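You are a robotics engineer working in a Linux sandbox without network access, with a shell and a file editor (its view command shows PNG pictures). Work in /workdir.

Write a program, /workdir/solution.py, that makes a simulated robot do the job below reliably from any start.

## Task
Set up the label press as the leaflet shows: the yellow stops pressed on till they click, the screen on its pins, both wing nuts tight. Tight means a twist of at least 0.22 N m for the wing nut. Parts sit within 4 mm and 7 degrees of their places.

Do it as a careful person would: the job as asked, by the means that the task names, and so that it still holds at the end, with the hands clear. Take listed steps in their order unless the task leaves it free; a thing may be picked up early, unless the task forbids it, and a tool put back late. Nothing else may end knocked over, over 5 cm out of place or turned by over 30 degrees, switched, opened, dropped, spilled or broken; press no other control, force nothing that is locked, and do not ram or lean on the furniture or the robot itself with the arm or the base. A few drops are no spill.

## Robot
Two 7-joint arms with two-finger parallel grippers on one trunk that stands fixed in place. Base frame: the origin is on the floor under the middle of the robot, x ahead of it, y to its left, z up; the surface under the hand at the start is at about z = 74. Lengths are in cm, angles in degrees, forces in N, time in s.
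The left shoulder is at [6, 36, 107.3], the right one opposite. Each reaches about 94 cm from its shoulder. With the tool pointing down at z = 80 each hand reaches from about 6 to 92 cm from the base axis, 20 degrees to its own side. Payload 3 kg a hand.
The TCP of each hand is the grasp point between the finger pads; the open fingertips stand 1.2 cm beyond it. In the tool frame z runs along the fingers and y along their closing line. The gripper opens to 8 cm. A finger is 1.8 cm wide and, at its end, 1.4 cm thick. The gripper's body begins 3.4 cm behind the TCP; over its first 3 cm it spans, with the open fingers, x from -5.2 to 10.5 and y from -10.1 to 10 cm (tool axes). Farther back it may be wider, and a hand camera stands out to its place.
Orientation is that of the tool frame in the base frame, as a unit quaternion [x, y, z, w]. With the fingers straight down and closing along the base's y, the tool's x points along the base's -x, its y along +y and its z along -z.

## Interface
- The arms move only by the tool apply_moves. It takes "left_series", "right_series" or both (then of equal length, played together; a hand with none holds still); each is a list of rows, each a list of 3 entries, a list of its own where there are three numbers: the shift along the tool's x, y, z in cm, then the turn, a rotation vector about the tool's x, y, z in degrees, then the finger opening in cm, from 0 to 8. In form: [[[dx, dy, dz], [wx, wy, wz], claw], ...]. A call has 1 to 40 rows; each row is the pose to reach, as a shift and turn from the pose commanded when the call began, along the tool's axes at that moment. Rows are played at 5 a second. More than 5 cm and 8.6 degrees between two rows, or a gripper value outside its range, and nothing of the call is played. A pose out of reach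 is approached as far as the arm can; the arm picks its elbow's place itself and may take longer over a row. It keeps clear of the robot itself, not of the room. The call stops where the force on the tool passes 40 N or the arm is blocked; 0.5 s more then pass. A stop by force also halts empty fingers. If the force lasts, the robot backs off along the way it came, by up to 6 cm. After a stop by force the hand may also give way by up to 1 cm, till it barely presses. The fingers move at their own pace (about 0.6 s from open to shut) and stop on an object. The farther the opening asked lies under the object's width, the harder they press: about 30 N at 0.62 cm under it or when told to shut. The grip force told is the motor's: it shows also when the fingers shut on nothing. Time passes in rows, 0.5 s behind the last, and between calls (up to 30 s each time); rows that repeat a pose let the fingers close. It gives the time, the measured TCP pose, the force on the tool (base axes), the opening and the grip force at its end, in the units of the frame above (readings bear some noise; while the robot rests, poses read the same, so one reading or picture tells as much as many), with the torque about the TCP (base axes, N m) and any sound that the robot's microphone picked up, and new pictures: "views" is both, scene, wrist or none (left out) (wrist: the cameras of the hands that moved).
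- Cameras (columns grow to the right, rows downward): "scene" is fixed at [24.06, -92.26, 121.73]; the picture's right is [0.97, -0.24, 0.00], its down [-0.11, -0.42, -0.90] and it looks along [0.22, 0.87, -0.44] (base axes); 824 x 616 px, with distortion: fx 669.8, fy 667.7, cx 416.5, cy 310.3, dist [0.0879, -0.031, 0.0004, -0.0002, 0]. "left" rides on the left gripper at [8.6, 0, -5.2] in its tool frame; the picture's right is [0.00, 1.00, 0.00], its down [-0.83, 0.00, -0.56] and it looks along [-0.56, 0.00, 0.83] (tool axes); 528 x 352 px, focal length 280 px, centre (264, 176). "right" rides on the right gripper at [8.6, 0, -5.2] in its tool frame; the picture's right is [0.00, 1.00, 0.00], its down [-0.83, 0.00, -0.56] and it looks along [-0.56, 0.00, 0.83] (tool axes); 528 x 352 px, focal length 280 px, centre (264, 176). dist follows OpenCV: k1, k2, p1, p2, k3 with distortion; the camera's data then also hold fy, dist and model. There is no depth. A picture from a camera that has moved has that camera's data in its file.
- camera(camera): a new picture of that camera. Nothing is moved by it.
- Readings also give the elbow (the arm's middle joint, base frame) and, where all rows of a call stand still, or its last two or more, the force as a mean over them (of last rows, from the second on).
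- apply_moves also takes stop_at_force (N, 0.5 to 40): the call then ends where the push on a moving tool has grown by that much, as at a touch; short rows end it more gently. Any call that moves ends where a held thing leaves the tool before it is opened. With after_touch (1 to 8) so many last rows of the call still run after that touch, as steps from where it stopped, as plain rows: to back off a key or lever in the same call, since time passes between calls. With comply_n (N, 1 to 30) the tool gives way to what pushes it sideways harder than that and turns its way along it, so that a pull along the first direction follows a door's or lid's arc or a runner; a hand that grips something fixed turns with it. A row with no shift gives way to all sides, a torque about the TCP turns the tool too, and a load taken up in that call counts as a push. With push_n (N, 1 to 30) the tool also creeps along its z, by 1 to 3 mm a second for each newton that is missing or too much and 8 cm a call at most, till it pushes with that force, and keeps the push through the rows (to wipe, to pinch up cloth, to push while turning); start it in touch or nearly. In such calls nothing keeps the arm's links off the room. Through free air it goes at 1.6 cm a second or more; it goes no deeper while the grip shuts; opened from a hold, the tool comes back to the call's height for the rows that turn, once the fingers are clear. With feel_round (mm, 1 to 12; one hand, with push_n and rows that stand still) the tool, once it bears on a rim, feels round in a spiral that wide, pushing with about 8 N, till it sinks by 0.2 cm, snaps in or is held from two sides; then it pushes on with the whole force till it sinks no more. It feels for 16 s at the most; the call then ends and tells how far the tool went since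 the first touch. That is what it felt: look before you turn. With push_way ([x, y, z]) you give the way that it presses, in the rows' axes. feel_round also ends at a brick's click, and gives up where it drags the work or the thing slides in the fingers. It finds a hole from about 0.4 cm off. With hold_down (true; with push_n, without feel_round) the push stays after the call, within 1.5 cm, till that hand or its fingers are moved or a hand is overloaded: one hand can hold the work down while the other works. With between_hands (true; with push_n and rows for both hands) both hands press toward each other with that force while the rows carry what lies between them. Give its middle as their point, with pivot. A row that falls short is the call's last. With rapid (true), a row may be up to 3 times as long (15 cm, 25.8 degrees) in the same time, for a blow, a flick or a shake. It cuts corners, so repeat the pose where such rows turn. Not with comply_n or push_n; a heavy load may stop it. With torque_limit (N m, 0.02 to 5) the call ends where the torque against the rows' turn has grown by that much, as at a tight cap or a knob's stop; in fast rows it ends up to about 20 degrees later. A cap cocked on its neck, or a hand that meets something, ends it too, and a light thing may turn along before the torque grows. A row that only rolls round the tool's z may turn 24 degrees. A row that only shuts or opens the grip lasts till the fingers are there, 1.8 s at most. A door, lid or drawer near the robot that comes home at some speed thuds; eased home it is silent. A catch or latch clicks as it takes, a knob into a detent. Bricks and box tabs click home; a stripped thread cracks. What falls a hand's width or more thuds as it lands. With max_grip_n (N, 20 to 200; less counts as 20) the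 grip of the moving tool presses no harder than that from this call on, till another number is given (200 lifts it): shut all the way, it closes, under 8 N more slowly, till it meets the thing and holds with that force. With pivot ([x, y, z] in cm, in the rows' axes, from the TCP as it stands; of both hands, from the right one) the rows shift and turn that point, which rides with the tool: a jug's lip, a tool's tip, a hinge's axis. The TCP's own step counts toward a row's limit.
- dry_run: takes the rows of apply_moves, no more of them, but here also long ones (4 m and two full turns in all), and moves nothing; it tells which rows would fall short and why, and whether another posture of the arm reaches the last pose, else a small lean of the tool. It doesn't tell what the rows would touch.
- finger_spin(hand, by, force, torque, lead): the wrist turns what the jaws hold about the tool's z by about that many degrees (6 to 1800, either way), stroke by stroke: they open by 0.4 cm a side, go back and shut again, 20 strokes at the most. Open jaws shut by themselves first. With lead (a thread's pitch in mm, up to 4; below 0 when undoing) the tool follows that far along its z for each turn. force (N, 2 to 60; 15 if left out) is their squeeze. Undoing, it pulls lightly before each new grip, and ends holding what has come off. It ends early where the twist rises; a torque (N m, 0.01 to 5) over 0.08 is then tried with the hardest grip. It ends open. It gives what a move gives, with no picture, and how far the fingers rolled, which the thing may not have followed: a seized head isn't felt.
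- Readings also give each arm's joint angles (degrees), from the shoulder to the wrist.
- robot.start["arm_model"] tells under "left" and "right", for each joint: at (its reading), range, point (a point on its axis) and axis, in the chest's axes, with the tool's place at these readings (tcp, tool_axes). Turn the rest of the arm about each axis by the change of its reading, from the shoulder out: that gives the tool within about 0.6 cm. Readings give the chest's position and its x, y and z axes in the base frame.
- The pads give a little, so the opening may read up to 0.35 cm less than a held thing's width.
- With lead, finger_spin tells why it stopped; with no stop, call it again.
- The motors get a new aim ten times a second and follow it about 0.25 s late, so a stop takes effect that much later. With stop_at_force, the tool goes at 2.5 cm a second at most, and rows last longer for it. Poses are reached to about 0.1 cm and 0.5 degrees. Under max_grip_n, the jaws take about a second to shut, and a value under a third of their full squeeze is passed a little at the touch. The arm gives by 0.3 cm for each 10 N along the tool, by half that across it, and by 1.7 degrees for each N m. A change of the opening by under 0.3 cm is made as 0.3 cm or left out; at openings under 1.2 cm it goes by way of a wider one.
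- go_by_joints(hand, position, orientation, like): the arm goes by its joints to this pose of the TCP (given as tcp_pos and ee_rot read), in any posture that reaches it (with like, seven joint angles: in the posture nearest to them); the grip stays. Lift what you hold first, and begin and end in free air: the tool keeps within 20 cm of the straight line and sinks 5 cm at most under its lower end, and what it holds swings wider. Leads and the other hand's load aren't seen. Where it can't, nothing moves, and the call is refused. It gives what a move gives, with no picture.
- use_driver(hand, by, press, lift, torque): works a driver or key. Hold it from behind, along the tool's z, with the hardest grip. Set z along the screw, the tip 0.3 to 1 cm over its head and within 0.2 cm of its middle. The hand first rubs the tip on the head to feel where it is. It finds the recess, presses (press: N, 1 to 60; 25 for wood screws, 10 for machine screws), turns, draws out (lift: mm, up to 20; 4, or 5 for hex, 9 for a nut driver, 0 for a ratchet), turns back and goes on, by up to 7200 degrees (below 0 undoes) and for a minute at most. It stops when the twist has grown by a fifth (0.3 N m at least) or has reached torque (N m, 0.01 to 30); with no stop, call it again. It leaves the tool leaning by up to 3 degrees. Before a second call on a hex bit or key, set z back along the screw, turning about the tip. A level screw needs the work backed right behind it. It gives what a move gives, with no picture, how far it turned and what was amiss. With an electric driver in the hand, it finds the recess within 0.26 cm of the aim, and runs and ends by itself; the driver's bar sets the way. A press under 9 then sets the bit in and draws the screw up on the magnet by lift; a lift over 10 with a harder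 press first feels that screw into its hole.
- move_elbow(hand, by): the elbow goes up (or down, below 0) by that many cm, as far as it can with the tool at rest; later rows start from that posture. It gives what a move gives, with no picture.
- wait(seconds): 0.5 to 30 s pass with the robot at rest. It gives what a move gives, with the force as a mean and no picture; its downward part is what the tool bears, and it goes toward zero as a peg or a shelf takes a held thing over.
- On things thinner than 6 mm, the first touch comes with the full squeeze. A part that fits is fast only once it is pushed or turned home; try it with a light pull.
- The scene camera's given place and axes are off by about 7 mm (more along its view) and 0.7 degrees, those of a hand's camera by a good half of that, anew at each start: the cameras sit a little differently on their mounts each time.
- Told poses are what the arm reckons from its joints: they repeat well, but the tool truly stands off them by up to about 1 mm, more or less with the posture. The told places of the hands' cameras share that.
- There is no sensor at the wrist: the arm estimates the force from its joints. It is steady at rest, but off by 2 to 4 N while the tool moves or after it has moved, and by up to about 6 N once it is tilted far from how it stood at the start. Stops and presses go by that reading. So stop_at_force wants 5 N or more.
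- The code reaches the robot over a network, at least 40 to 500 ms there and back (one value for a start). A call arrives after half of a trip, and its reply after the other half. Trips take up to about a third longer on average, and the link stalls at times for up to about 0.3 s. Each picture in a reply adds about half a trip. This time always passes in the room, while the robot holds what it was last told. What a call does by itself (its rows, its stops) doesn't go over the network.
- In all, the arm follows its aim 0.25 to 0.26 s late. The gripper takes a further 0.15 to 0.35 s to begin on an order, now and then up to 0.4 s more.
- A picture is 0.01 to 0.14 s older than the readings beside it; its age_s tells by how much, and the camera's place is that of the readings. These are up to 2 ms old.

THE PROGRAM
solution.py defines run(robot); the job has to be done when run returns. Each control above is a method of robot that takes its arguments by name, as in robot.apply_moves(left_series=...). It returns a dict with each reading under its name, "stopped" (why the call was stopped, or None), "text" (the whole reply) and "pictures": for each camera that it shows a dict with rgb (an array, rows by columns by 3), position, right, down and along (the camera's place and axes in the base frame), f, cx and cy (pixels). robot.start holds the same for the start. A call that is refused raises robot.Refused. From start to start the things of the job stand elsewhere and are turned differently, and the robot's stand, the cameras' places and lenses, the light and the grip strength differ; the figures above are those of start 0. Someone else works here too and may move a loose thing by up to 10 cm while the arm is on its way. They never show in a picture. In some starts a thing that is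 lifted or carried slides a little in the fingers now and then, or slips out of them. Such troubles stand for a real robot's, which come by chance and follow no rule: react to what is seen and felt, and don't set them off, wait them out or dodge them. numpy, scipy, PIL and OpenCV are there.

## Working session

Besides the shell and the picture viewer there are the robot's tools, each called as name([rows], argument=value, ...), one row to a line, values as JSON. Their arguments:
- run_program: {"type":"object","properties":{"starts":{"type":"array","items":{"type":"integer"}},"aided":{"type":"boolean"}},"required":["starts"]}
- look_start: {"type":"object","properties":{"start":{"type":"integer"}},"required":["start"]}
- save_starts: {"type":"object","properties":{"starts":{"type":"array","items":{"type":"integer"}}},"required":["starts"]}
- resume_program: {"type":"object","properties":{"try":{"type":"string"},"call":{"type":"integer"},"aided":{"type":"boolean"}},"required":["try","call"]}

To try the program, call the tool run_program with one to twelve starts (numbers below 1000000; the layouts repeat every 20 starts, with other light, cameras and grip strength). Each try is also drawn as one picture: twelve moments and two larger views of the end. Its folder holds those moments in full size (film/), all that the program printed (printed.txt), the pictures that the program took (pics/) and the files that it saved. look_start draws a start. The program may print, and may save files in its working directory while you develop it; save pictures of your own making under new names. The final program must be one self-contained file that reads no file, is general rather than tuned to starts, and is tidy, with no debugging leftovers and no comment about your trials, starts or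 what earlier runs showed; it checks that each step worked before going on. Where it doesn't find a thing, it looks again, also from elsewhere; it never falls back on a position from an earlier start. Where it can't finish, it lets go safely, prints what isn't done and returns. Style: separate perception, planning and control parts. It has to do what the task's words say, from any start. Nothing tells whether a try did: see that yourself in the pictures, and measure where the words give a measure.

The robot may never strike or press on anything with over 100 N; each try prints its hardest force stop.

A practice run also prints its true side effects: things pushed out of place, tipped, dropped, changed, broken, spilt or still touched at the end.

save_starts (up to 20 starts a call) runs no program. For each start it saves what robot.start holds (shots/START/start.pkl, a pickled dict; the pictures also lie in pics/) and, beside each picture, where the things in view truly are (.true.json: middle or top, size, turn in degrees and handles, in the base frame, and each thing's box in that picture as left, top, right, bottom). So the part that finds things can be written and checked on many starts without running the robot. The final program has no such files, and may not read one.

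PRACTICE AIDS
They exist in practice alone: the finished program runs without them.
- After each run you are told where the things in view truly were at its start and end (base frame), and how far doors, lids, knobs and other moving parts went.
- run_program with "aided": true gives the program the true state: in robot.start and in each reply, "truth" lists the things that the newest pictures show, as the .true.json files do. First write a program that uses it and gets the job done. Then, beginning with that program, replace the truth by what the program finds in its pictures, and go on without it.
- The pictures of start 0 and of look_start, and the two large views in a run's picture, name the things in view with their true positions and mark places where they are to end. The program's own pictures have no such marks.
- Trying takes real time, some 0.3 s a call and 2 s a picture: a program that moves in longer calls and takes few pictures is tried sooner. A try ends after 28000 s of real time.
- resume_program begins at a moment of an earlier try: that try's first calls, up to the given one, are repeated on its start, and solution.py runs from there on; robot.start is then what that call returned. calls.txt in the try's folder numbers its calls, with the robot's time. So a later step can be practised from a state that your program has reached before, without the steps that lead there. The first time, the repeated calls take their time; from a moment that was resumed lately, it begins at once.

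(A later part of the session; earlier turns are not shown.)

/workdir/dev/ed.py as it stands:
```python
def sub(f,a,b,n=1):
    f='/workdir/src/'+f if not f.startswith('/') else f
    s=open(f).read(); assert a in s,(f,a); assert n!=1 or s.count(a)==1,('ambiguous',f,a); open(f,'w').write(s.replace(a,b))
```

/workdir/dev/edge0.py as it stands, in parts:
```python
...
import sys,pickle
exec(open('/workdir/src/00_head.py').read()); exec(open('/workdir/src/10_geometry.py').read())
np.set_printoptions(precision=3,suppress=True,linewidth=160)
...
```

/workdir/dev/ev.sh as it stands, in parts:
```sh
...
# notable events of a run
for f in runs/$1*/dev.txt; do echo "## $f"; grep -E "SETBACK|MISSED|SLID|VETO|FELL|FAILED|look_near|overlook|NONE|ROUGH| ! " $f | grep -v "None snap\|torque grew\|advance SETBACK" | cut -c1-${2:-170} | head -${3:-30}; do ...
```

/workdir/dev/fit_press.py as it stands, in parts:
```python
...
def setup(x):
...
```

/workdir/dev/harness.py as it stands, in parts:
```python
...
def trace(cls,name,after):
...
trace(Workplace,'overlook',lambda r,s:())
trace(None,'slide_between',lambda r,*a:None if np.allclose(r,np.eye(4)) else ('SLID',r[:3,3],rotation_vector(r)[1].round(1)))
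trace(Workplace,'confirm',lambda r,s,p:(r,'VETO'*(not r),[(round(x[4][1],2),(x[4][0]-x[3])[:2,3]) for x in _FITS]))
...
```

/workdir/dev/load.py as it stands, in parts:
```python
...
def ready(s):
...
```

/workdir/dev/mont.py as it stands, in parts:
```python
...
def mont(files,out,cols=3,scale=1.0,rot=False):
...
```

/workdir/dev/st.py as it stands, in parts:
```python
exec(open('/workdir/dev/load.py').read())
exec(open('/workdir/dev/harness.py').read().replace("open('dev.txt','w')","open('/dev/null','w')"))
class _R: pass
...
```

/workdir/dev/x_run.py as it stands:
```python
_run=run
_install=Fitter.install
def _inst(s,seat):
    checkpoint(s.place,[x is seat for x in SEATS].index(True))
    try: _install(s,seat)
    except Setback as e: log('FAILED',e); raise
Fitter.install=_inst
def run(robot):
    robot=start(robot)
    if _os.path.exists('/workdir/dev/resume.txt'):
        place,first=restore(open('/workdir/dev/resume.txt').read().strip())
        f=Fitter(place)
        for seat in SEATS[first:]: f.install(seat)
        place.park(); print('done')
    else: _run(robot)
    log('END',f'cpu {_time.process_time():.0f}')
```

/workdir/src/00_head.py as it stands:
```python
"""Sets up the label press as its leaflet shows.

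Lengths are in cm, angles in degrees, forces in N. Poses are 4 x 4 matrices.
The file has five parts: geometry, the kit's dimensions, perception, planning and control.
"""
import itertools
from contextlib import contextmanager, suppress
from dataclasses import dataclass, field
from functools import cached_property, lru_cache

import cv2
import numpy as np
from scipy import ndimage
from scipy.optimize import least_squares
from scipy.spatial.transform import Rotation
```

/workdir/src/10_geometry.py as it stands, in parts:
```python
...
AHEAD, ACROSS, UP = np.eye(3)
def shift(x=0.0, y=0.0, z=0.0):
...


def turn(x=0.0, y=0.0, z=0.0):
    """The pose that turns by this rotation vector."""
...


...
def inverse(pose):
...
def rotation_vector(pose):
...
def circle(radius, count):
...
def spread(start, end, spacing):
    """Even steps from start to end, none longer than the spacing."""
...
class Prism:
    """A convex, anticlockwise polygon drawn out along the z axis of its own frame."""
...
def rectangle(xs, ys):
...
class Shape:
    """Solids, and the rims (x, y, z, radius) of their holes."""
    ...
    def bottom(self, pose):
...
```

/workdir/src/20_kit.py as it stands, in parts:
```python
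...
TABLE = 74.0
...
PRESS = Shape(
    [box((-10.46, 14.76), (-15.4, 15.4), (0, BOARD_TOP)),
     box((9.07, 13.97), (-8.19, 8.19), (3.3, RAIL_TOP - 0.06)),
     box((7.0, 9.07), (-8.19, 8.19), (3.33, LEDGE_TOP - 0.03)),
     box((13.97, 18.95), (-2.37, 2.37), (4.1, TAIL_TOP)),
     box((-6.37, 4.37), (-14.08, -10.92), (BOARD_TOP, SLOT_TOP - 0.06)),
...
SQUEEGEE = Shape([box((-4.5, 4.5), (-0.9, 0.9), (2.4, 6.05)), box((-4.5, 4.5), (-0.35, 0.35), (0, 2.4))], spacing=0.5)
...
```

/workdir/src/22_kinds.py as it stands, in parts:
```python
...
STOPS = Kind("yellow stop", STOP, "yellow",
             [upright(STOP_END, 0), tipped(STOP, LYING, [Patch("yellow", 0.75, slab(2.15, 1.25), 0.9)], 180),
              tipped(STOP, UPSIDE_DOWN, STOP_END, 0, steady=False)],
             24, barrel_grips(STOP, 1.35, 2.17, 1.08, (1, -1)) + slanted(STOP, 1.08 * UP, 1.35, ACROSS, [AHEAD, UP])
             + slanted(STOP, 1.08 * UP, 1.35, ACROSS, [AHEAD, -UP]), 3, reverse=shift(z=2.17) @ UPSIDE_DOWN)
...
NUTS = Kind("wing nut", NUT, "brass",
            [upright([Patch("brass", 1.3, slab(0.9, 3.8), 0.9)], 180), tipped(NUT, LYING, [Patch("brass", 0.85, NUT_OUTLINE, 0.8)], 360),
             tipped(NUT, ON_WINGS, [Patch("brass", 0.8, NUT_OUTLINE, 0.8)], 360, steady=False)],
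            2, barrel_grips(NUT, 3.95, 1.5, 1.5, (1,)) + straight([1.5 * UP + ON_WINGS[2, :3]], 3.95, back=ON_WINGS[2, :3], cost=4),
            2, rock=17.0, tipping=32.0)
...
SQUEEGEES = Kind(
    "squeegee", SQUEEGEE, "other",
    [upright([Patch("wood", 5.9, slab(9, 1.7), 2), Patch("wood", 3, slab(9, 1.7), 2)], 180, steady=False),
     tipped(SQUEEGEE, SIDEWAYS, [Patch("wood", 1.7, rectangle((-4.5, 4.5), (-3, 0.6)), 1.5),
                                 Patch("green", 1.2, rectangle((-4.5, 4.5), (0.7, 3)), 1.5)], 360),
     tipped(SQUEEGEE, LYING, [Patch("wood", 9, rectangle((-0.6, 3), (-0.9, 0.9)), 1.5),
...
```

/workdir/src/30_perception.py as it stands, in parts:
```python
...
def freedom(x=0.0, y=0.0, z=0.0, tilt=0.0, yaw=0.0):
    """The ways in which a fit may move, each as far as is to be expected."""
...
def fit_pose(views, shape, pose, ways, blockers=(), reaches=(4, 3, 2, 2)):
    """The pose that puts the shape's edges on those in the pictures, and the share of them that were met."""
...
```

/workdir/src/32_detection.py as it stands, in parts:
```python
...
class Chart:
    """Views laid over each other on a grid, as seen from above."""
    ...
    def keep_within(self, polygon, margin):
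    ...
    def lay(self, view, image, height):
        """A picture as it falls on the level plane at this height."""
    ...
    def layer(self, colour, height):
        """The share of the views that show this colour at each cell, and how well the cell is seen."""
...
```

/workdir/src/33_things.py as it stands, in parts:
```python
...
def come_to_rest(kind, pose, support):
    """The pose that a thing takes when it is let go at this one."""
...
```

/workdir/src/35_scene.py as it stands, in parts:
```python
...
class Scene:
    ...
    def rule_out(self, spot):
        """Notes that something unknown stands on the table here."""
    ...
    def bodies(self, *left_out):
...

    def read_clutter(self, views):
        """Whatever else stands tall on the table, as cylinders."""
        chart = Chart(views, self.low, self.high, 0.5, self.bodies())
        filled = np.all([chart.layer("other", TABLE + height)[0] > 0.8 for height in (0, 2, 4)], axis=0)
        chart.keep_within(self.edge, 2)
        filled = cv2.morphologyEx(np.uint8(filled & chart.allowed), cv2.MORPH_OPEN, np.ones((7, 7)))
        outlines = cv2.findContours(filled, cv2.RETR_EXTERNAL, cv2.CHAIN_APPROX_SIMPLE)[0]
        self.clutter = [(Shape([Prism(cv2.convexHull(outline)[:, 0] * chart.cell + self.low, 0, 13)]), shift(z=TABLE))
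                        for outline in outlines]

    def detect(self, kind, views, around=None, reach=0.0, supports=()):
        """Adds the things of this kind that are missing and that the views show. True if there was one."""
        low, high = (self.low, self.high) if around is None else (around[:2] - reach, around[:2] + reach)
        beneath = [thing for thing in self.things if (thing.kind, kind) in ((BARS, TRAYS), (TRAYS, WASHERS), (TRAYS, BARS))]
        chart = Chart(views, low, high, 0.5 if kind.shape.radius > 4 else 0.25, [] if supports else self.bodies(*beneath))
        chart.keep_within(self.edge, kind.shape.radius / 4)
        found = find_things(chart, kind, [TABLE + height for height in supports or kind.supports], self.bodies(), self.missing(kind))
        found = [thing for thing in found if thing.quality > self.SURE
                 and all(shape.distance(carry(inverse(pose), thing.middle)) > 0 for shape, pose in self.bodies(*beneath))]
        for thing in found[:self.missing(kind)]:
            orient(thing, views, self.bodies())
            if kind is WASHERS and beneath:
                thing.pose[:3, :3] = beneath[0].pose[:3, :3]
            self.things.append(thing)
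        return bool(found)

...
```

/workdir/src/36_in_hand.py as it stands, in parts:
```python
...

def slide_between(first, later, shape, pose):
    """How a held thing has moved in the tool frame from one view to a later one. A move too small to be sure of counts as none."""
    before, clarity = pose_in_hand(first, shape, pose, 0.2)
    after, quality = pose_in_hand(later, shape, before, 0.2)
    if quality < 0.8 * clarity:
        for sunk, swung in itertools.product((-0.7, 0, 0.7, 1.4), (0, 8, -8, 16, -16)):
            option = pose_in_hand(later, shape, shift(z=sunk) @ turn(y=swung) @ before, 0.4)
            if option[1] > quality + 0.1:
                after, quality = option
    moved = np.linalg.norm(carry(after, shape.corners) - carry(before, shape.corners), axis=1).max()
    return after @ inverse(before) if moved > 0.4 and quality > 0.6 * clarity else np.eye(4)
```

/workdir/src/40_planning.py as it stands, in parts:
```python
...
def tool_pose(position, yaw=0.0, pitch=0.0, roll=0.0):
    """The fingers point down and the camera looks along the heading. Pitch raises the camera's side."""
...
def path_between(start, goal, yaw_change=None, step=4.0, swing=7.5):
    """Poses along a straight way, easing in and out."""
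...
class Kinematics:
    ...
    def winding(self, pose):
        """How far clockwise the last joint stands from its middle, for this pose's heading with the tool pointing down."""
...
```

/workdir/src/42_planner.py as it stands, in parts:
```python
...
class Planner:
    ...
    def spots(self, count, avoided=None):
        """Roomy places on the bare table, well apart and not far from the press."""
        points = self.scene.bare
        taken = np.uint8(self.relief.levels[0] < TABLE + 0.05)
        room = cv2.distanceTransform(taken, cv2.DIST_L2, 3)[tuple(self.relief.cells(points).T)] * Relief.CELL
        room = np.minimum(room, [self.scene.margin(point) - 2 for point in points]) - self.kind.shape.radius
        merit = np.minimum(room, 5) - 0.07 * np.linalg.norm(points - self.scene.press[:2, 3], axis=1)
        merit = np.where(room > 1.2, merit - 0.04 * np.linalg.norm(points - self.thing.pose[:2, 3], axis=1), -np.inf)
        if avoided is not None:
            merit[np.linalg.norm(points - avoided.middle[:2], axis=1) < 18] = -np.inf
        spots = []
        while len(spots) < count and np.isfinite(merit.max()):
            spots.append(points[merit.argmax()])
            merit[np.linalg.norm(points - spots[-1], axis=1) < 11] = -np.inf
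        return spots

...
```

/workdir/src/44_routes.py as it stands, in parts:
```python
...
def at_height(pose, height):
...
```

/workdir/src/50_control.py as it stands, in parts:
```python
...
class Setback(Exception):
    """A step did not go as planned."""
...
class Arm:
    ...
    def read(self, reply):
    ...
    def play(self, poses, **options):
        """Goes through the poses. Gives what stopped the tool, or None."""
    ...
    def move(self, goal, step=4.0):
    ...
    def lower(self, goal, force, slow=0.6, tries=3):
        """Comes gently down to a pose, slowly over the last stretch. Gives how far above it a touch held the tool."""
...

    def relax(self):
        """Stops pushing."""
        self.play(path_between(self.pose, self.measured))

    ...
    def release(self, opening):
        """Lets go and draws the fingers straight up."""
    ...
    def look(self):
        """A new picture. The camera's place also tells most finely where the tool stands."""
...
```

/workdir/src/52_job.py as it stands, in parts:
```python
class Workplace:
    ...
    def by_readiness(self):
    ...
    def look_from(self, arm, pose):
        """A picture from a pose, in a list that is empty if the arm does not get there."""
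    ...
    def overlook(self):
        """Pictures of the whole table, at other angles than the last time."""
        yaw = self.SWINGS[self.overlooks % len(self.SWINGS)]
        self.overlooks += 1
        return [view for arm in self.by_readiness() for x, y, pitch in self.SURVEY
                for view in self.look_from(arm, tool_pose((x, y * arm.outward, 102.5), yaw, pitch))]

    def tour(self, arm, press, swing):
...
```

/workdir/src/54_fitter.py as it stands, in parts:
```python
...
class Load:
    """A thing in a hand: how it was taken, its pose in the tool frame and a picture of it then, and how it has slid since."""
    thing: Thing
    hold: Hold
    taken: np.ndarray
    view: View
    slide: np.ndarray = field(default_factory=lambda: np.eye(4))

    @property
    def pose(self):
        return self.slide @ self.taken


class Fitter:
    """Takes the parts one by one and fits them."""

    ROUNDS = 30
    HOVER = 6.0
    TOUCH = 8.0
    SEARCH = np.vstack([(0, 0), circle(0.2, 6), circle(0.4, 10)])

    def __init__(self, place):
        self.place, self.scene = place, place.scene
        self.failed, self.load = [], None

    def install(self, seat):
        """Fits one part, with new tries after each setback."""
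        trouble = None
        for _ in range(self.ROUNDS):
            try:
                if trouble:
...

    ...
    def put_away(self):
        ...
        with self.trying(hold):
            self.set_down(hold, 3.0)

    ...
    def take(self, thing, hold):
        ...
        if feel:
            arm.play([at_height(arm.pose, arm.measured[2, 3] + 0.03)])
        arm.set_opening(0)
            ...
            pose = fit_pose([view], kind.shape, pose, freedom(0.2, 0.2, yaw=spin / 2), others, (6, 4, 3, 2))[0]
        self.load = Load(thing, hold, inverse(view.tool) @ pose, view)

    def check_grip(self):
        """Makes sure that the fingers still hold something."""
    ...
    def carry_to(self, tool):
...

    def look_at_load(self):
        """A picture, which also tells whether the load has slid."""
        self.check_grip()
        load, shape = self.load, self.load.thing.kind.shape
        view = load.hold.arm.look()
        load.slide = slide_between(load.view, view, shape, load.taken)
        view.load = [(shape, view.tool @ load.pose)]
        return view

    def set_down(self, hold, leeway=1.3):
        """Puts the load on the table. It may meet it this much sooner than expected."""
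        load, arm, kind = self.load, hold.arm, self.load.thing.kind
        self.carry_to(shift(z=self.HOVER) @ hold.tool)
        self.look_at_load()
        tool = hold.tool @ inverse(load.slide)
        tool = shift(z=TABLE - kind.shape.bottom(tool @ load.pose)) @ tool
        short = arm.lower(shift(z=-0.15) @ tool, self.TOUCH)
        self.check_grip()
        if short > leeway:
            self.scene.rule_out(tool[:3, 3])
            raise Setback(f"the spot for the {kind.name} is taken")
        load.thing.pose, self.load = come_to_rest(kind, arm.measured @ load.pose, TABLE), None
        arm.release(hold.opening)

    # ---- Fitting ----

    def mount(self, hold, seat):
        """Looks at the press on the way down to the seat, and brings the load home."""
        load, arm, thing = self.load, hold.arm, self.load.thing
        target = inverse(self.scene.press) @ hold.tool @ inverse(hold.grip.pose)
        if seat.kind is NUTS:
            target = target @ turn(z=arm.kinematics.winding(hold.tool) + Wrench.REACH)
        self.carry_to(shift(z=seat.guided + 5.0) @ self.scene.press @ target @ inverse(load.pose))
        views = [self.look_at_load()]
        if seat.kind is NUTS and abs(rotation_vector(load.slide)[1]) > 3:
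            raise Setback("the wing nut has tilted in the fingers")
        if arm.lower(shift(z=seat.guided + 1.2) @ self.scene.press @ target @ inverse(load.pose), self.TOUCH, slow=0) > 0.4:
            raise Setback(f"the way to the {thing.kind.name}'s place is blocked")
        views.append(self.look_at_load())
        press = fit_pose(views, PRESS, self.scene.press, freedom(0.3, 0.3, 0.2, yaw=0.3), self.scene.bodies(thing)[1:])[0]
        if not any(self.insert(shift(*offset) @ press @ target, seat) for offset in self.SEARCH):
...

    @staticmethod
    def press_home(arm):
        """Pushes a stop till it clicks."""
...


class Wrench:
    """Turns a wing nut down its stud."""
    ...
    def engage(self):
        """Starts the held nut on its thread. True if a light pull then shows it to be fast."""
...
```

View /tmp/a.png

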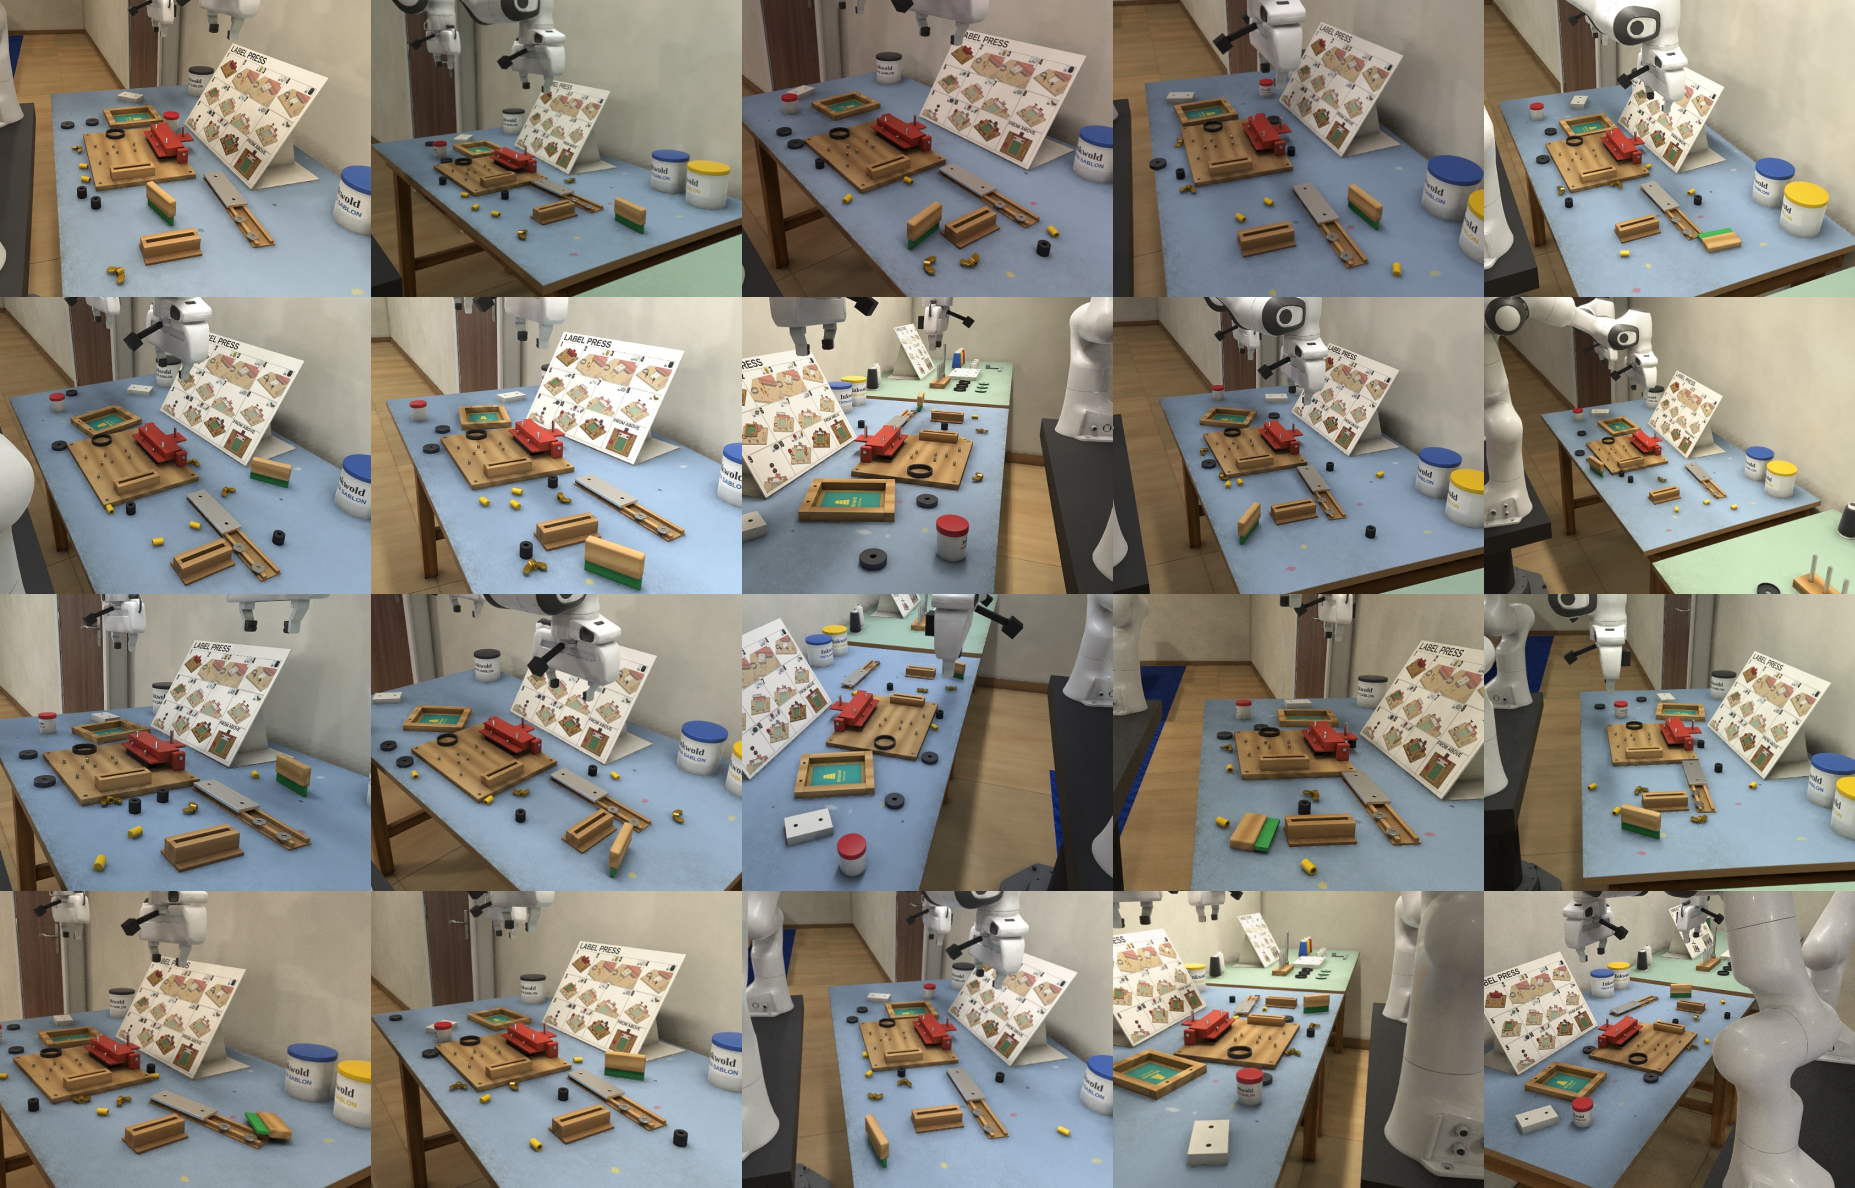

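```bash
cd /workdir; cat > /tmp/t.py <<'EOF'
exec(open('/workdir/dev/offplan.py').read().split("if __name__")[0])
ims=[]
for s in (4,1,7,10,15,12):
    views,cams,truth,P=ready(s); views=[v for v in views if v.tag=='survey']; sc,_=setup(s)
    ch=Chart(views,sc.low,sc.high,0.5,sc.bodies())
    L=[ch.layer('other',TABLE+h)[0] for h in (0,4,8)]
    im=np.uint8(np.clip(np.dstack(L),0,1)*255).copy()
    for sh,_ in sc.clutter: cv2.polylines(im,[np.int32((sh.solids[0].polygon-sc.low)/.5)],True,(0,0,255))
    cv2.polylines(im,[np.int32((sc.edge-sc.low)/.5)],True,(0,255,0))
    rgb=np.dstack([sum(ch.lay(v,w*v.rgb[...,c],TABLE+3) for v,w in zip(views,ch.weights))/(ch.layer('other',TABLE+3)[1]+1e-3) for c in (2,1,0)])
    ims.append(np.vstack([np.uint8(x.transpose(1,0,2)[::-1,::-1]) for x in (im,rgb)]))
mont(ims,'/tmp/a.png',3,2)
EOF
python3 /tmp/t.py
```

```text
(no output)
```

View /tmp/a.png

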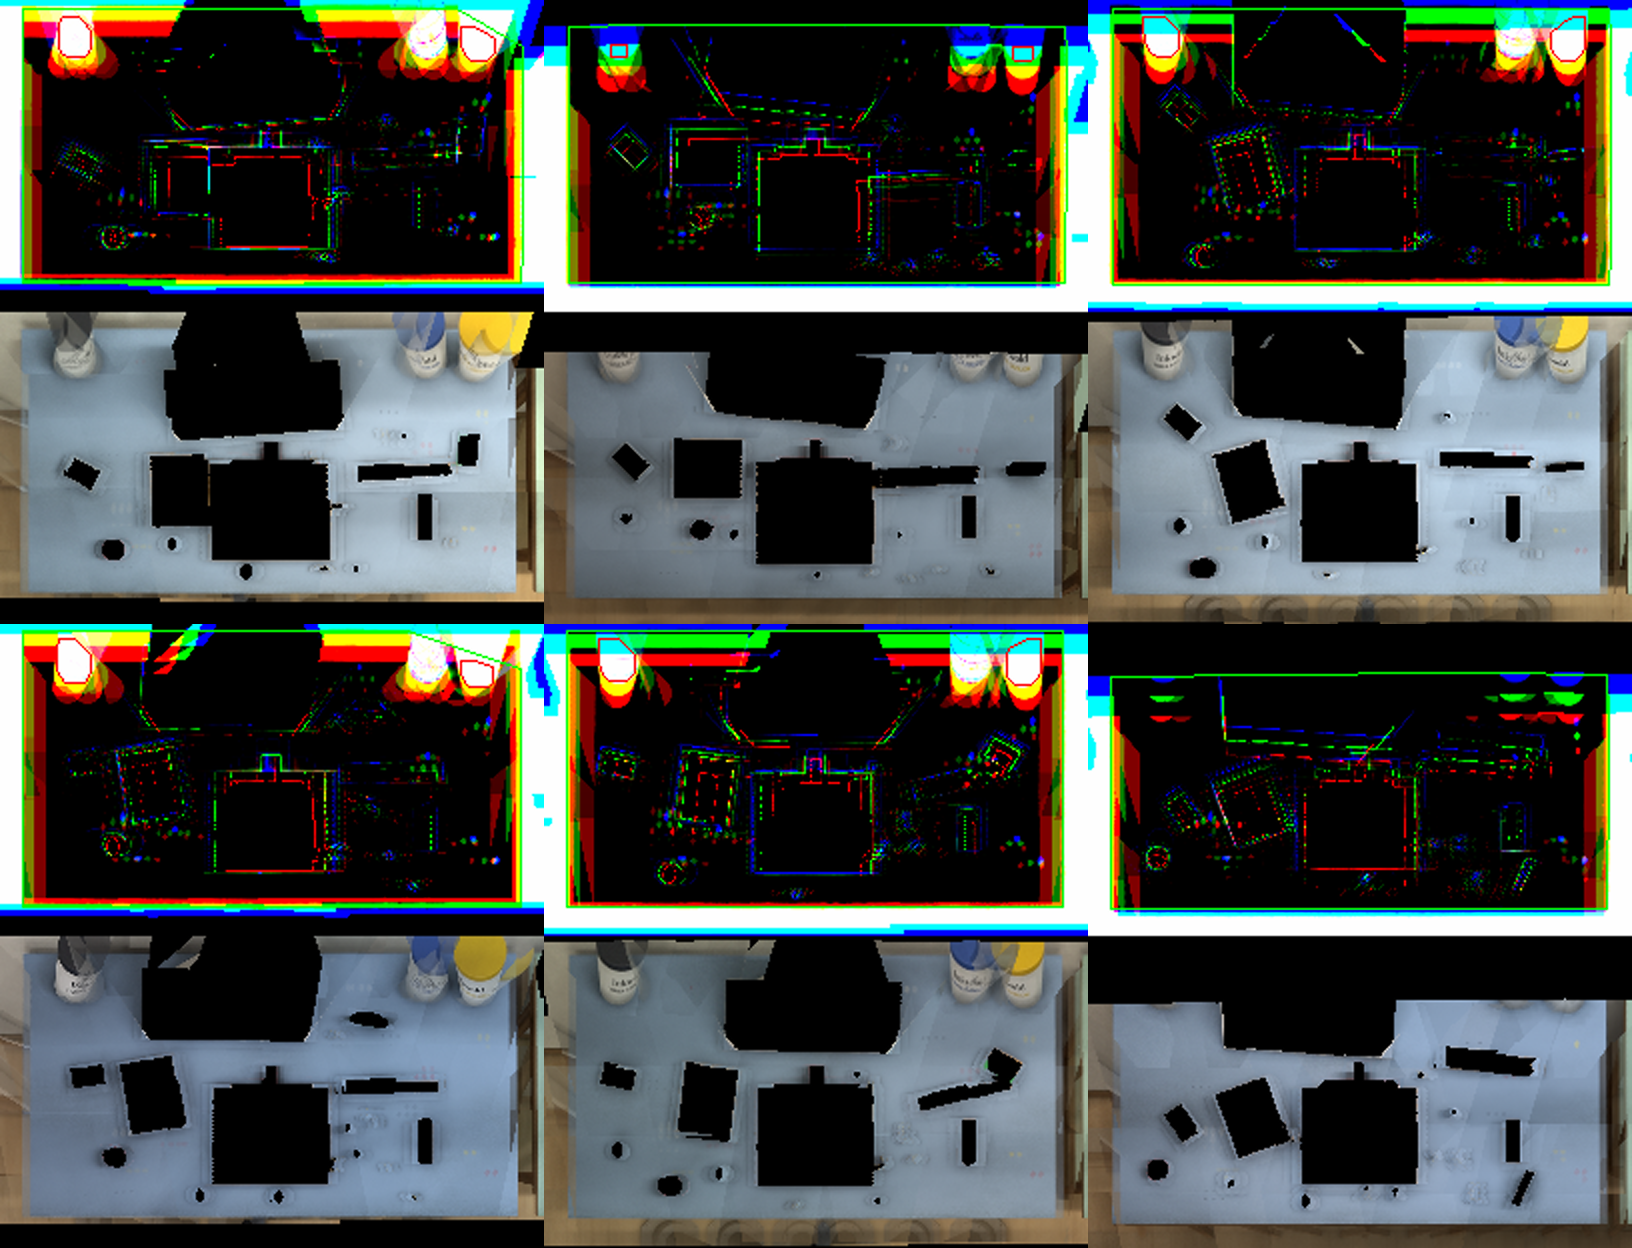

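```bash
cd /workdir; python3 - <<'EOF'
exec(open('/workdir/dev/ed.py').read())
s=open('/workdir/src/35_scene.py').read()
a=s.index("    def read_clutter"); b=s.index("    def detect")
s=s[:a]+'''    def read_clutter(self, views):
        """Whatever else stands on the table, and all that lies beyond what was seen of it, as tall blocks."""
        chart = Chart(views, self.low, self.high, 0.5, self.bodies())
        filled = np.minimum(*[cv2.GaussianBlur(chart.layer("other", TABLE + height)[0], (0, 0), 2) for height in (0, 1)]) > 0.55
        chart.keep_within(self.edge, 1)
        filled = cv2.morphologyEx(np.uint8(filled & chart.allowed), cv2.MORPH_OPEN, np.ones((5, 7)))
        outlines = cv2.findContours(cv2.dilate(filled, np.ones((5, 5))), cv2.RETR_EXTERNAL, cv2.CHAIN_APPROX_SIMPLE)[0]
        polygons = [cv2.convexHull(outline)[:, 0] * chart.cell + self.low for outline in outlines]
        polygons.append(rectangle((self.edge[:, 0].max() - 2, self.high[0] + 1), (self.low[1], self.high[1])))
        self.clutter = [(Shape([Prism(polygon, 0, 13)]), shift(z=TABLE)) for polygon in polygons]

'''+s[b:]
open('/workdir/src/35_scene.py','w').write(s)
EOF
cat > /tmp/t.py <<'EOF'
exec(open('/workdir/dev/offplan.py').read().split("if __name__")[0])
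ims=[]
for s in range(20):
    views,cams,truth,P=ready(s); views=[v for v in views if v.tag=='survey']; sc,_=setup(s); sc.read_clutter(views)
    ch=Chart(views,sc.low,sc.high,0.5)
    rgb=np.uint8(np.dstack([sum(ch.lay(v,w*v.rgb[...,c],TABLE) for v,w in zip(views,ch.weights))/(ch.layer('other',TABLE)[1]+1e-3) for c in (2,1,0)])).copy()
    for sh,_ in sc.clutter: cv2.polylines(rgb,[np.int32((sh.solids[0].polygon-sc.low)/.5)],True,(0,0,255))
    ims.append(rgb.transpose(1,0,2)[::-1,::-1])
    d=list(pickle.load(open(f'/tmp/scene{s}.pkl','rb'))); d[2]=[sh.solids[0].polygon for sh,_ in sc.clutter]; pickle.dump(tuple(d),open(f'/tmp/scene{s}.pkl','wb'))
mont(ims,'/tmp/a.png',5,1.3)
EOF
sleep 200; tail -9 /tmp/offplan.txt; python3 /tmp/t.py
```

```text
9 sto:RR/R sto:R\R sto:RR/R pla:L res:R res:R20 scr:L bar:R was:R was:R nut:R/8>9R nut:~L7LR cou:R cou:R pot:L squ:R7 22s
10 sto:R/14>8R\R9 sto:R/20>11R/R10 sto:~RRR/R pla:L res:R8 res:L18 scr:L bar:R was:R was:R nut:L17LR nut:R14R10 cou:L cou:R pot:L19 squ:R 54s
11 sto:L\15L sto:R\R sto:~R\27>11RR/R pla:L res:R res:R12 scr:R bar:R was:R was:R nut:R9RR nut:RR cou:R cou:R pot:L/13>8R squ:R 25s
12 sto:RR\R sto:RR\R sto:~RRR\R pla:L res:R res:L scr:L bar:R was:R was:R nut:RR nut:R/8>9R cou:L>10 cou:L>8 pot:L squ:R 23s
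13 sto:R\15R/R sto:RR\R sto:R/11>11R\R11 pla:L res:R res:R scr:L bar:R was:R was:R nut:R10R nut:~LL9R cou:R cou:R pot:L squ:R/9R\>79 46s
14 sto:R13R/R16 sto:R/R16 sto:RR/R16 pla:L res:R res:R11>10 scr:L bar:R was:R was:R nut:R9R nut:R\8>8R cou:R23 cou:L pot:R squ:R 34s
15 sto:R18R\R sto:RR\R sto:R/R\R pla:L res:L res:L scr:L bar:R was:R was:R nut:R/8>8R nut:~L>10R20R cou:L19 cou:L8 pot:L/14>8L8 squ:NONE[ 20. -47.] 34s
16 sto:R/9>8R\R sto:RR/R8 sto:R/12R13 pla:L res:R res:R scr:L bar:R10>10 was:R was:R nut:R35>8RR nut:~LLR cou:L/9>8R cou:R pot:R squ:R 26s
17 sto:RR\R sto:L>11L\L sto:L22>9L\L pla:L8 res:L8 res:R scr:L bar:R was:R was:R nut:R/19>8R nut:R20R cou:R cou:L20 pot:L squ:R/21>33 43s
```

View /tmp/a.png

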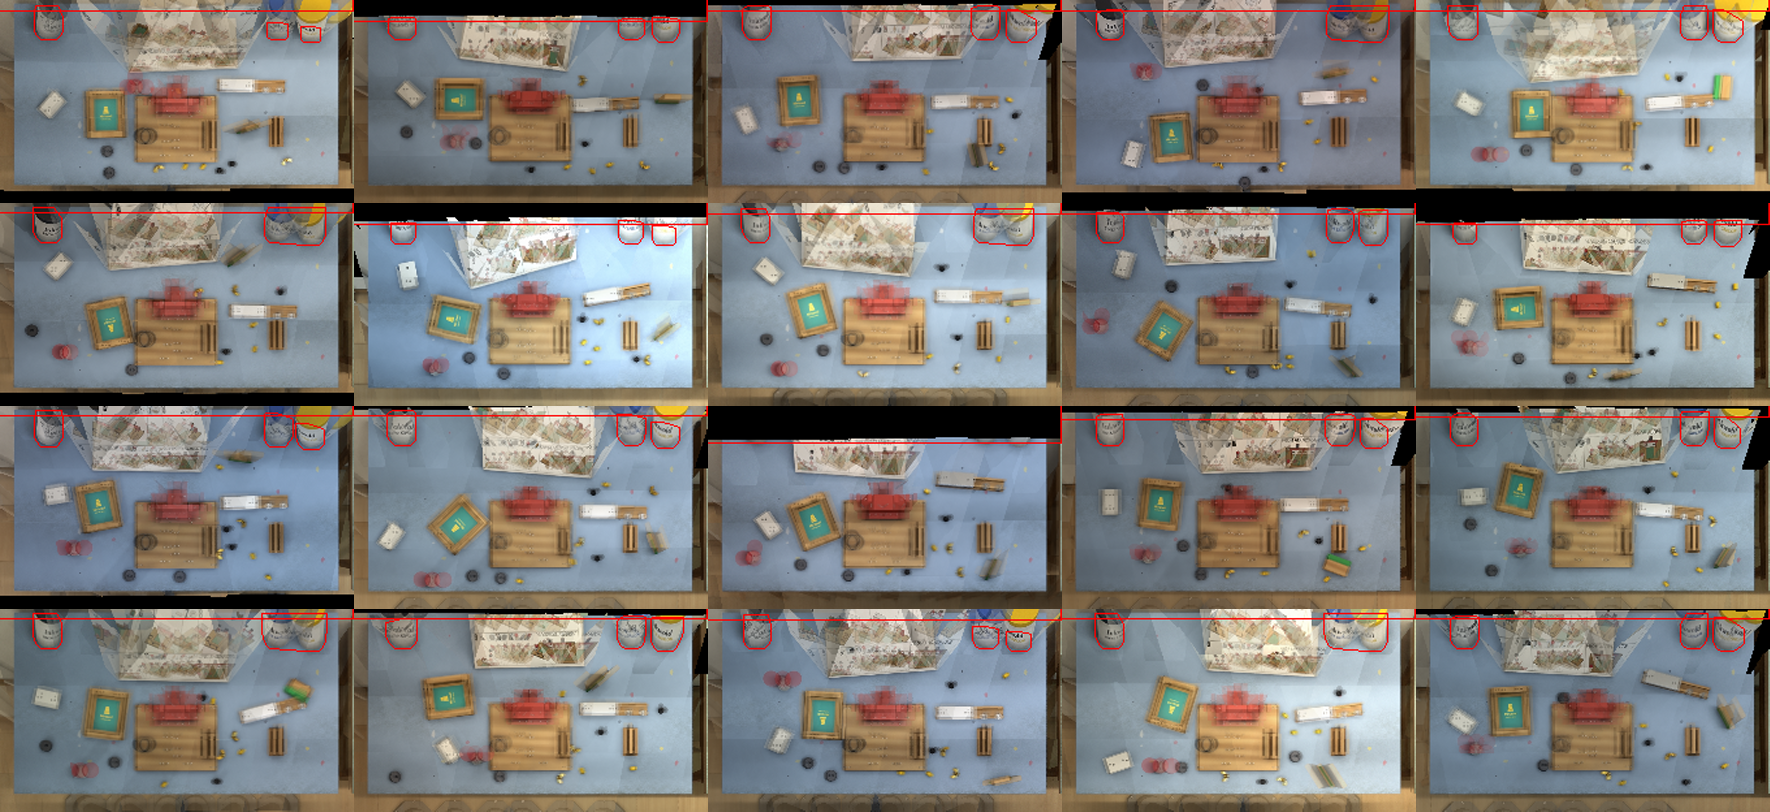

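```bash
cd /workdir; cat > /tmp/e.py <<'EOF'
exec(open('/workdir/dev/ed.py').read())
sub('00_head.py','from dataclasses import dataclass, field','from dataclasses import dataclass, field, replace')
sub('36_in_hand.py','''def slide_between(first, later, shape, pose):
    """How a held thing has moved in the tool frame from one view to a later one. A move too small to be sure of counts as none."""''',
'''def has_slid(first, later, shape, pose):
    """True if a held thing has surely moved in the tool frame from one view to a later one."""''')
sub('36_in_hand.py','return after @ inverse(before) if moved > 0.4 and quality > 0.6 * clarity else np.eye(4)','return moved > 0.4 and quality > 0.6 * clarity')
sub('54_fitter.py','''    """A thing in a hand: how it was taken, its pose in the tool frame and a picture of it then, and how it has slid since."""
    thing: Thing
    hold: Hold
    taken: np.ndarray
    view: View
    slide: np.ndarray = field(default_factory=lambda: np.eye(4))

    @property
    def pose(self):
        return self.slide @ self.taken
''','''    """A thing in a hand: how it was taken, its pose in the tool frame and a picture of it then."""
    thing: Thing
    hold: Hold
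    pose: np.ndarray
    view: View
''')
sub('54_fitter.py','''    SEARCH = np.vstack([(0, 0), circle(0.2, 6), circle(0.4, 10)])
''','')
sub('54_fitter.py','self.failed, self.load = [], None','self.failed, self.load, self.slides = [], None, 0')
sub('54_fitter.py','''        trouble = None
        for _ in range(self.ROUNDS):''','''        trouble, self.slides = None, 0
        for _ in range(self.ROUNDS):''')
sub('54_fitter.py','''            self.set_down(hold, 3.0)''','''            self.set_down(hold, 2.5)''')
sub('54_fitter.py','arm.measured[2, 3] + 0.03)])','arm.measured[2, 3] + 0.04)])')
sub('54_fitter.py','self.load = Load(thing, hold, inverse','self.load = Load(thing, replace(hold, tool=view.tool), inverse')
s=open('/workdir/src/54_fitter.py').read()
a=s.index("    def look_at_load"); b=s.index("    @staticmethod\n    def press_home")
s=s[:a]+'''    def look_at_load(self):
        """A picture with the load in it. One that has slid is to be taken anew, unless that has not helped."""
        self.check_grip()
        load, shape = self.load, self.load.thing.kind.shape
        view = load.hold.arm.look()
        if has_slid(load.view, view, shape, load.pose):
            self.slides += 1
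            if self.slides % 3:
                raise Setback(f"the {load.thing.kind.name} has slid in the fingers")
        view.load = [(shape, view.tool @ load.pose)]
        return view

    def set_down(self, hold, leeway=1.3):
        """Puts the load down. As it may have sunk or swung in the fingers, it may meet its support sooner than expected."""
        load, arm, kind = self.load, hold.arm, self.load.thing.kind
        support = kind.shape.bottom(hold.tool @ inverse(hold.grip.pose))
        tool = shift(z=support - kind.shape.bottom(hold.tool @ load.pose)) @ hold.tool
        self.carry_to(shift(z=self.HOVER) @ tool)
        short = arm.lower(shift(z=-0.15) @ tool, self.TOUCH, slow=0.9)
        self.check_grip()
        if short > leeway + 0.15 * kind.shape.radius:
            self.scene.rule_out(tool[:3, 3])
            raise Setback(f"the spot for the {kind.name} is taken")
        load.thing.pose, self.load = come_to_rest(kind, arm.measured @ load.pose, support), None
        arm.release(hold.opening)

    # ---- Fitting ----

    def mount(self, hold, seat):
        """Looks at the press on the way down to the seat, and brings the load home."""
        load, arm, thing = self.load, hold.arm, self.load.thing
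        target = inverse(self.scene.press) @ hold.tool @ inverse(hold.grip.pose)
        if seat.kind is NUTS:
            target = target @ turn(z=arm.kinematics.winding(hold.tool) + Wrench.REACH)
        tool = self.scene.press @ target @ inverse(load.pose)
        self.carry_to(shift(z=seat.guided + 5.0) @ tool)
        views = [self.look_at_load()]
        if arm.lower(shift(z=seat.guided + 1.2) @ tool, self.TOUCH, slow=0) > 0.4:
            raise Setback(f"the way to the {thing.kind.name}'s place is blocked")
        views.append(self.look_at_load())
        press = fit_pose(views, PRESS, self.scene.press, freedom(0.3, 0.3, 0.2, yaw=0.3), self.scene.bodies(thing)[1:])[0]
        if not any(self.insert(press @ target, seat, feeling) for feeling in (seat.kind is not NUTS, True)):
            raise Setback(f"the {thing.kind.name} does not go into its place")
        thing.pose, thing.seat, self.load = self.scene.press @ target, seat, None
        if seat.kind is not NUTS:
            arm.release(hold.opening)

    def insert(self, home, seat, feeling):
        """One try at bringing the load to this pose. True if it went."""
        arm, back = self.load.hold.arm, inverse(self.load.pose)
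        above = shift(z=seat.guided + 0.4) @ home @ back
        clear = at_height(arm.pose, above[2, 3])
        arm.play(path_between(arm.pose, clear, step=0.45) + path_between(clear, above))
        self.check_grip()
        arm.pose, arm.heard = arm.measured.copy(), ""
        if seat.kind is SQUEEGEES:
            home = self.dip_corner(home, seat.guided)
        else:
            home = self.enter(home @ back, seat.guided, feeling) @ home
        self.check_grip()
        if seat.kind is NUTS:
            return Wrench(arm, home).engage()
        tool = home @ back
        for force in (self.TOUCH, 18):
            if 0.25 < (arm.measured - tool)[2, 3] < seat.guided - 0.35:
                arm.lower(tool, force, seat.guided)
        self.check_grip()
        short = (arm.measured - tool)[2, 3]
        return short < 0.75 and self.press_home(arm) if seat.kind is STOPS else short < 0.5

    def enter(self, tool, depth, feeling=True):
        """Lowers the load onto its pin or into its slot. On a rim it feels for the way in. Gives how far aside that lay."""
        arm = self.load.hold.arm
        if arm.lower(tool, self.TOUCH, depth) < depth - 0.35 or not feeling:
            return np.eye(4)
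        arm.feel_round()
        return shift(*(arm.measured - tool)[:2, 3])

    def dip_corner(self, home, depth):
        """Starts a blade in its slot: one corner first, along to the slot's end, then the other. Gives its home as it was felt."""
        arm, back = self.load.hold.arm, inverse(self.load.pose)

        def tool(end, along, tilt, height=-0.7):
            corner = shift(x=end * SQUEEGEE.corners[:, 0].max())
            return home @ shift(end * along, 0, depth + height) @ corner @ turn(y=end * tilt) @ inverse(corner) @ back

        end = min((1, -1), key=lambda end: tool(end, 0, 7)[2, 2])
        arm.move(tool(end, -0.5, 7, 0.4))
        home = home @ shift(y=self.enter(tool(end, -0.5, 7), 0.8)[:3, 3] @ home[:3, 1])
        if (arm.measured - tool(end, -0.5, 7))[2, 3] < 0.45:
            arm.play(path_between(arm.pose, tool(end, 0.25, 7), step=0.15) + [tool(end, 0.25, tilt) for tilt in spread(6, 0, 0.75)]
                     + [tool(end, 0.05, 0, -1.0)], stop_at_force=25)
        return home

'''+s[b:]
open('/workdir/src/54_fitter.py','w').write(s)
sub('50_control.py','''    def relax(self):''','''    def feel_round(self):
        """Bears down on a rim and circles on it till the tool sinks in."""
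        self.play([self.pose] * 3, push_n=12, feel_round=4, push_way=(-UP @ self.pose[:3, :3]).tolist())
        self.pose = self.measured.copy()

    def relax(self):''')
sub('52_job.py','''        return [view for arm in self.by_readiness() for x, y, pitch in self.SURVEY
                for view in self.look_from(arm, tool_pose((x, y * arm.outward, 102.5), yaw, pitch))]
''','''        views = [view for arm in self.by_readiness() for x, y, pitch in self.SURVEY
                 for view in self.look_from(arm, tool_pose((x, y * arm.outward, 102.5), yaw, pitch))]
        if {view.camera for view in views} != {arm.camera for arm in self.arms}:
            raise Setback("an arm cannot look over the table")
        return views
''')
sub('42_planner.py','''        """Roomy places on the bare table, well apart and not far from the press."""
        points = self.scene.bare
''','''        """Roomy places on the bare table, in easy reach, well apart and not far from the press."""
        points = self.scene.bare
        reach = np.array([np.linalg.norm(points - arm.kinematics.shoulder[:2], axis=1) for arm in self.arms])
        points = points[(np.abs(reach - 57) < 15).any(0)]
''')
sub('/workdir/dev/harness.py',"trace(None,'slide_between',lambda r,*a:None if np.allclose(r,np.eye(4)) else ('SLID',r[:3,3],rotation_vector(r)[1].round(1)))","trace(None,'has_slid',lambda r,*a:('SLID',) if r else None)\ntrace(Fitter,'enter',lambda r,*a:None if np.allclose(r,np.eye(4)) else ('FELT',r[:2,3]))")
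EOF
python3 /tmp/e.py; sed -i 's/SETBACK|MISSED/UNWIND|FELT|SETBACK|MISSED/' dev/ev.sh; echo /workdir/runs/024_start22/state_335.pkl > dev/resume.txt; python3 dev/build.py dev/harness.py dev/x_run.py; tail -2 /tmp/offplan.txt
```

```text
18 sto:RR\R sto:L16L\L sto:R\R pla:L17 res:L res:R scr:L bar:R was:R was:R nut:L/25>11LL nut:L10L9 cou:L cou:R14 pot:L20 squ:R/18>33 43s
19 sto:R\R sto:R/7R sto:R\R pla:L res:R20 res:R scr:L bar:R was:R was:R nut:R18R nut:~L8L7R cou:R cou:R/14>8R pot:L squ:R 20s
```

resume_program(try="024_start22", call=335, aided=true)

```text
start 22: the program ran to its end; ended at 1389 s after 256 calls; force stops 0; side effects: none; picture: runs/027_start22/film.png
truly, at the start (base frame, cm): white platen middle [57.4, 39.9, 75.0], turned -66.0 degrees; rubber screen rest middle [39.3, -12.1, 75.1], turned -94.0 degrees; rubber screen rest middle [59.0, -63.2, 75.1], turned -57.0 degrees; printing screen middle [64.6, 19.7, 75.0], turned -86.0 degrees; clamp bar middle [64.2, -38.4, 75.5], turned -89.0 degrees; thick washer middle [62.8, -49.6, 75.3], turned -89.0 degrees; counterweight middle [39.1, 2.4, 74.6], turned 121.0 degrees; thick washer middle [62.9, -55.0, 75.3], turned -89.0 degrees; counterweight middle [39.6, 11.9, 74.6], turned 47.0 degrees; squeegee middle [43.8, -48.0, 77.0], turned 104.0 degrees; ink pot middle [47.8, 26.3, 76.8], turned -167.0 degrees; yellow lay stop middle [53.2, -30.5, 74.7], turned -170.0 degrees; yellow lay stop middle [37.6, -29.1, 74.7], turned -61.0 degrees; yellow lay stop middle [65.1, -60.9, 74.7], turned 158.0 degrees; wing nut middle [39.6, -54.6, 74.7], turned 46.0 degrees; wing nut middle [46.3, -57.9, 74.7], turned 178.0 degrees
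truly, at the end (base frame, cm): rubber screen rest middle [44.0, -7.9, 76.6], turned -94.0 degrees; rubber screen rest middle [44.1, -18.0, 76.6], turned -57.0 degrees; printing screen middle [52.0, -13.0, 78.8], turned -90.0 degrees; clamp bar middle [62.1, -13.0, 80.1], turned 90.0 degrees; thick washer middle [62.0, -8.0, 80.5], turned 178.0 degrees; counterweight middle [68.5, -13.0, 80.4], turned 122.0 degrees; thick washer middle [62.0, -17.9, 80.5], turned -90.0 degrees; counterweight middle [68.7, -13.0, 79.2], turned 47.0 degrees; squeegee middle [50.9, -25.5, 78.9], turned 90.0 degrees; ink pot middle [50.9, -0.8, 78.3], turned 118.0 degrees; wing nut middle [62.0, -8.0, 81.7], turned 7.0 degrees; wing nut middle [62.0, -18.0, 81.7], turned -174.0 degrees; slotted block middle [52.5, -51.5, 75.5], turned -90.0 degrees; ribbed rest middle [64.2, -43.9, 74.6], turned -89.0 degrees
done
```

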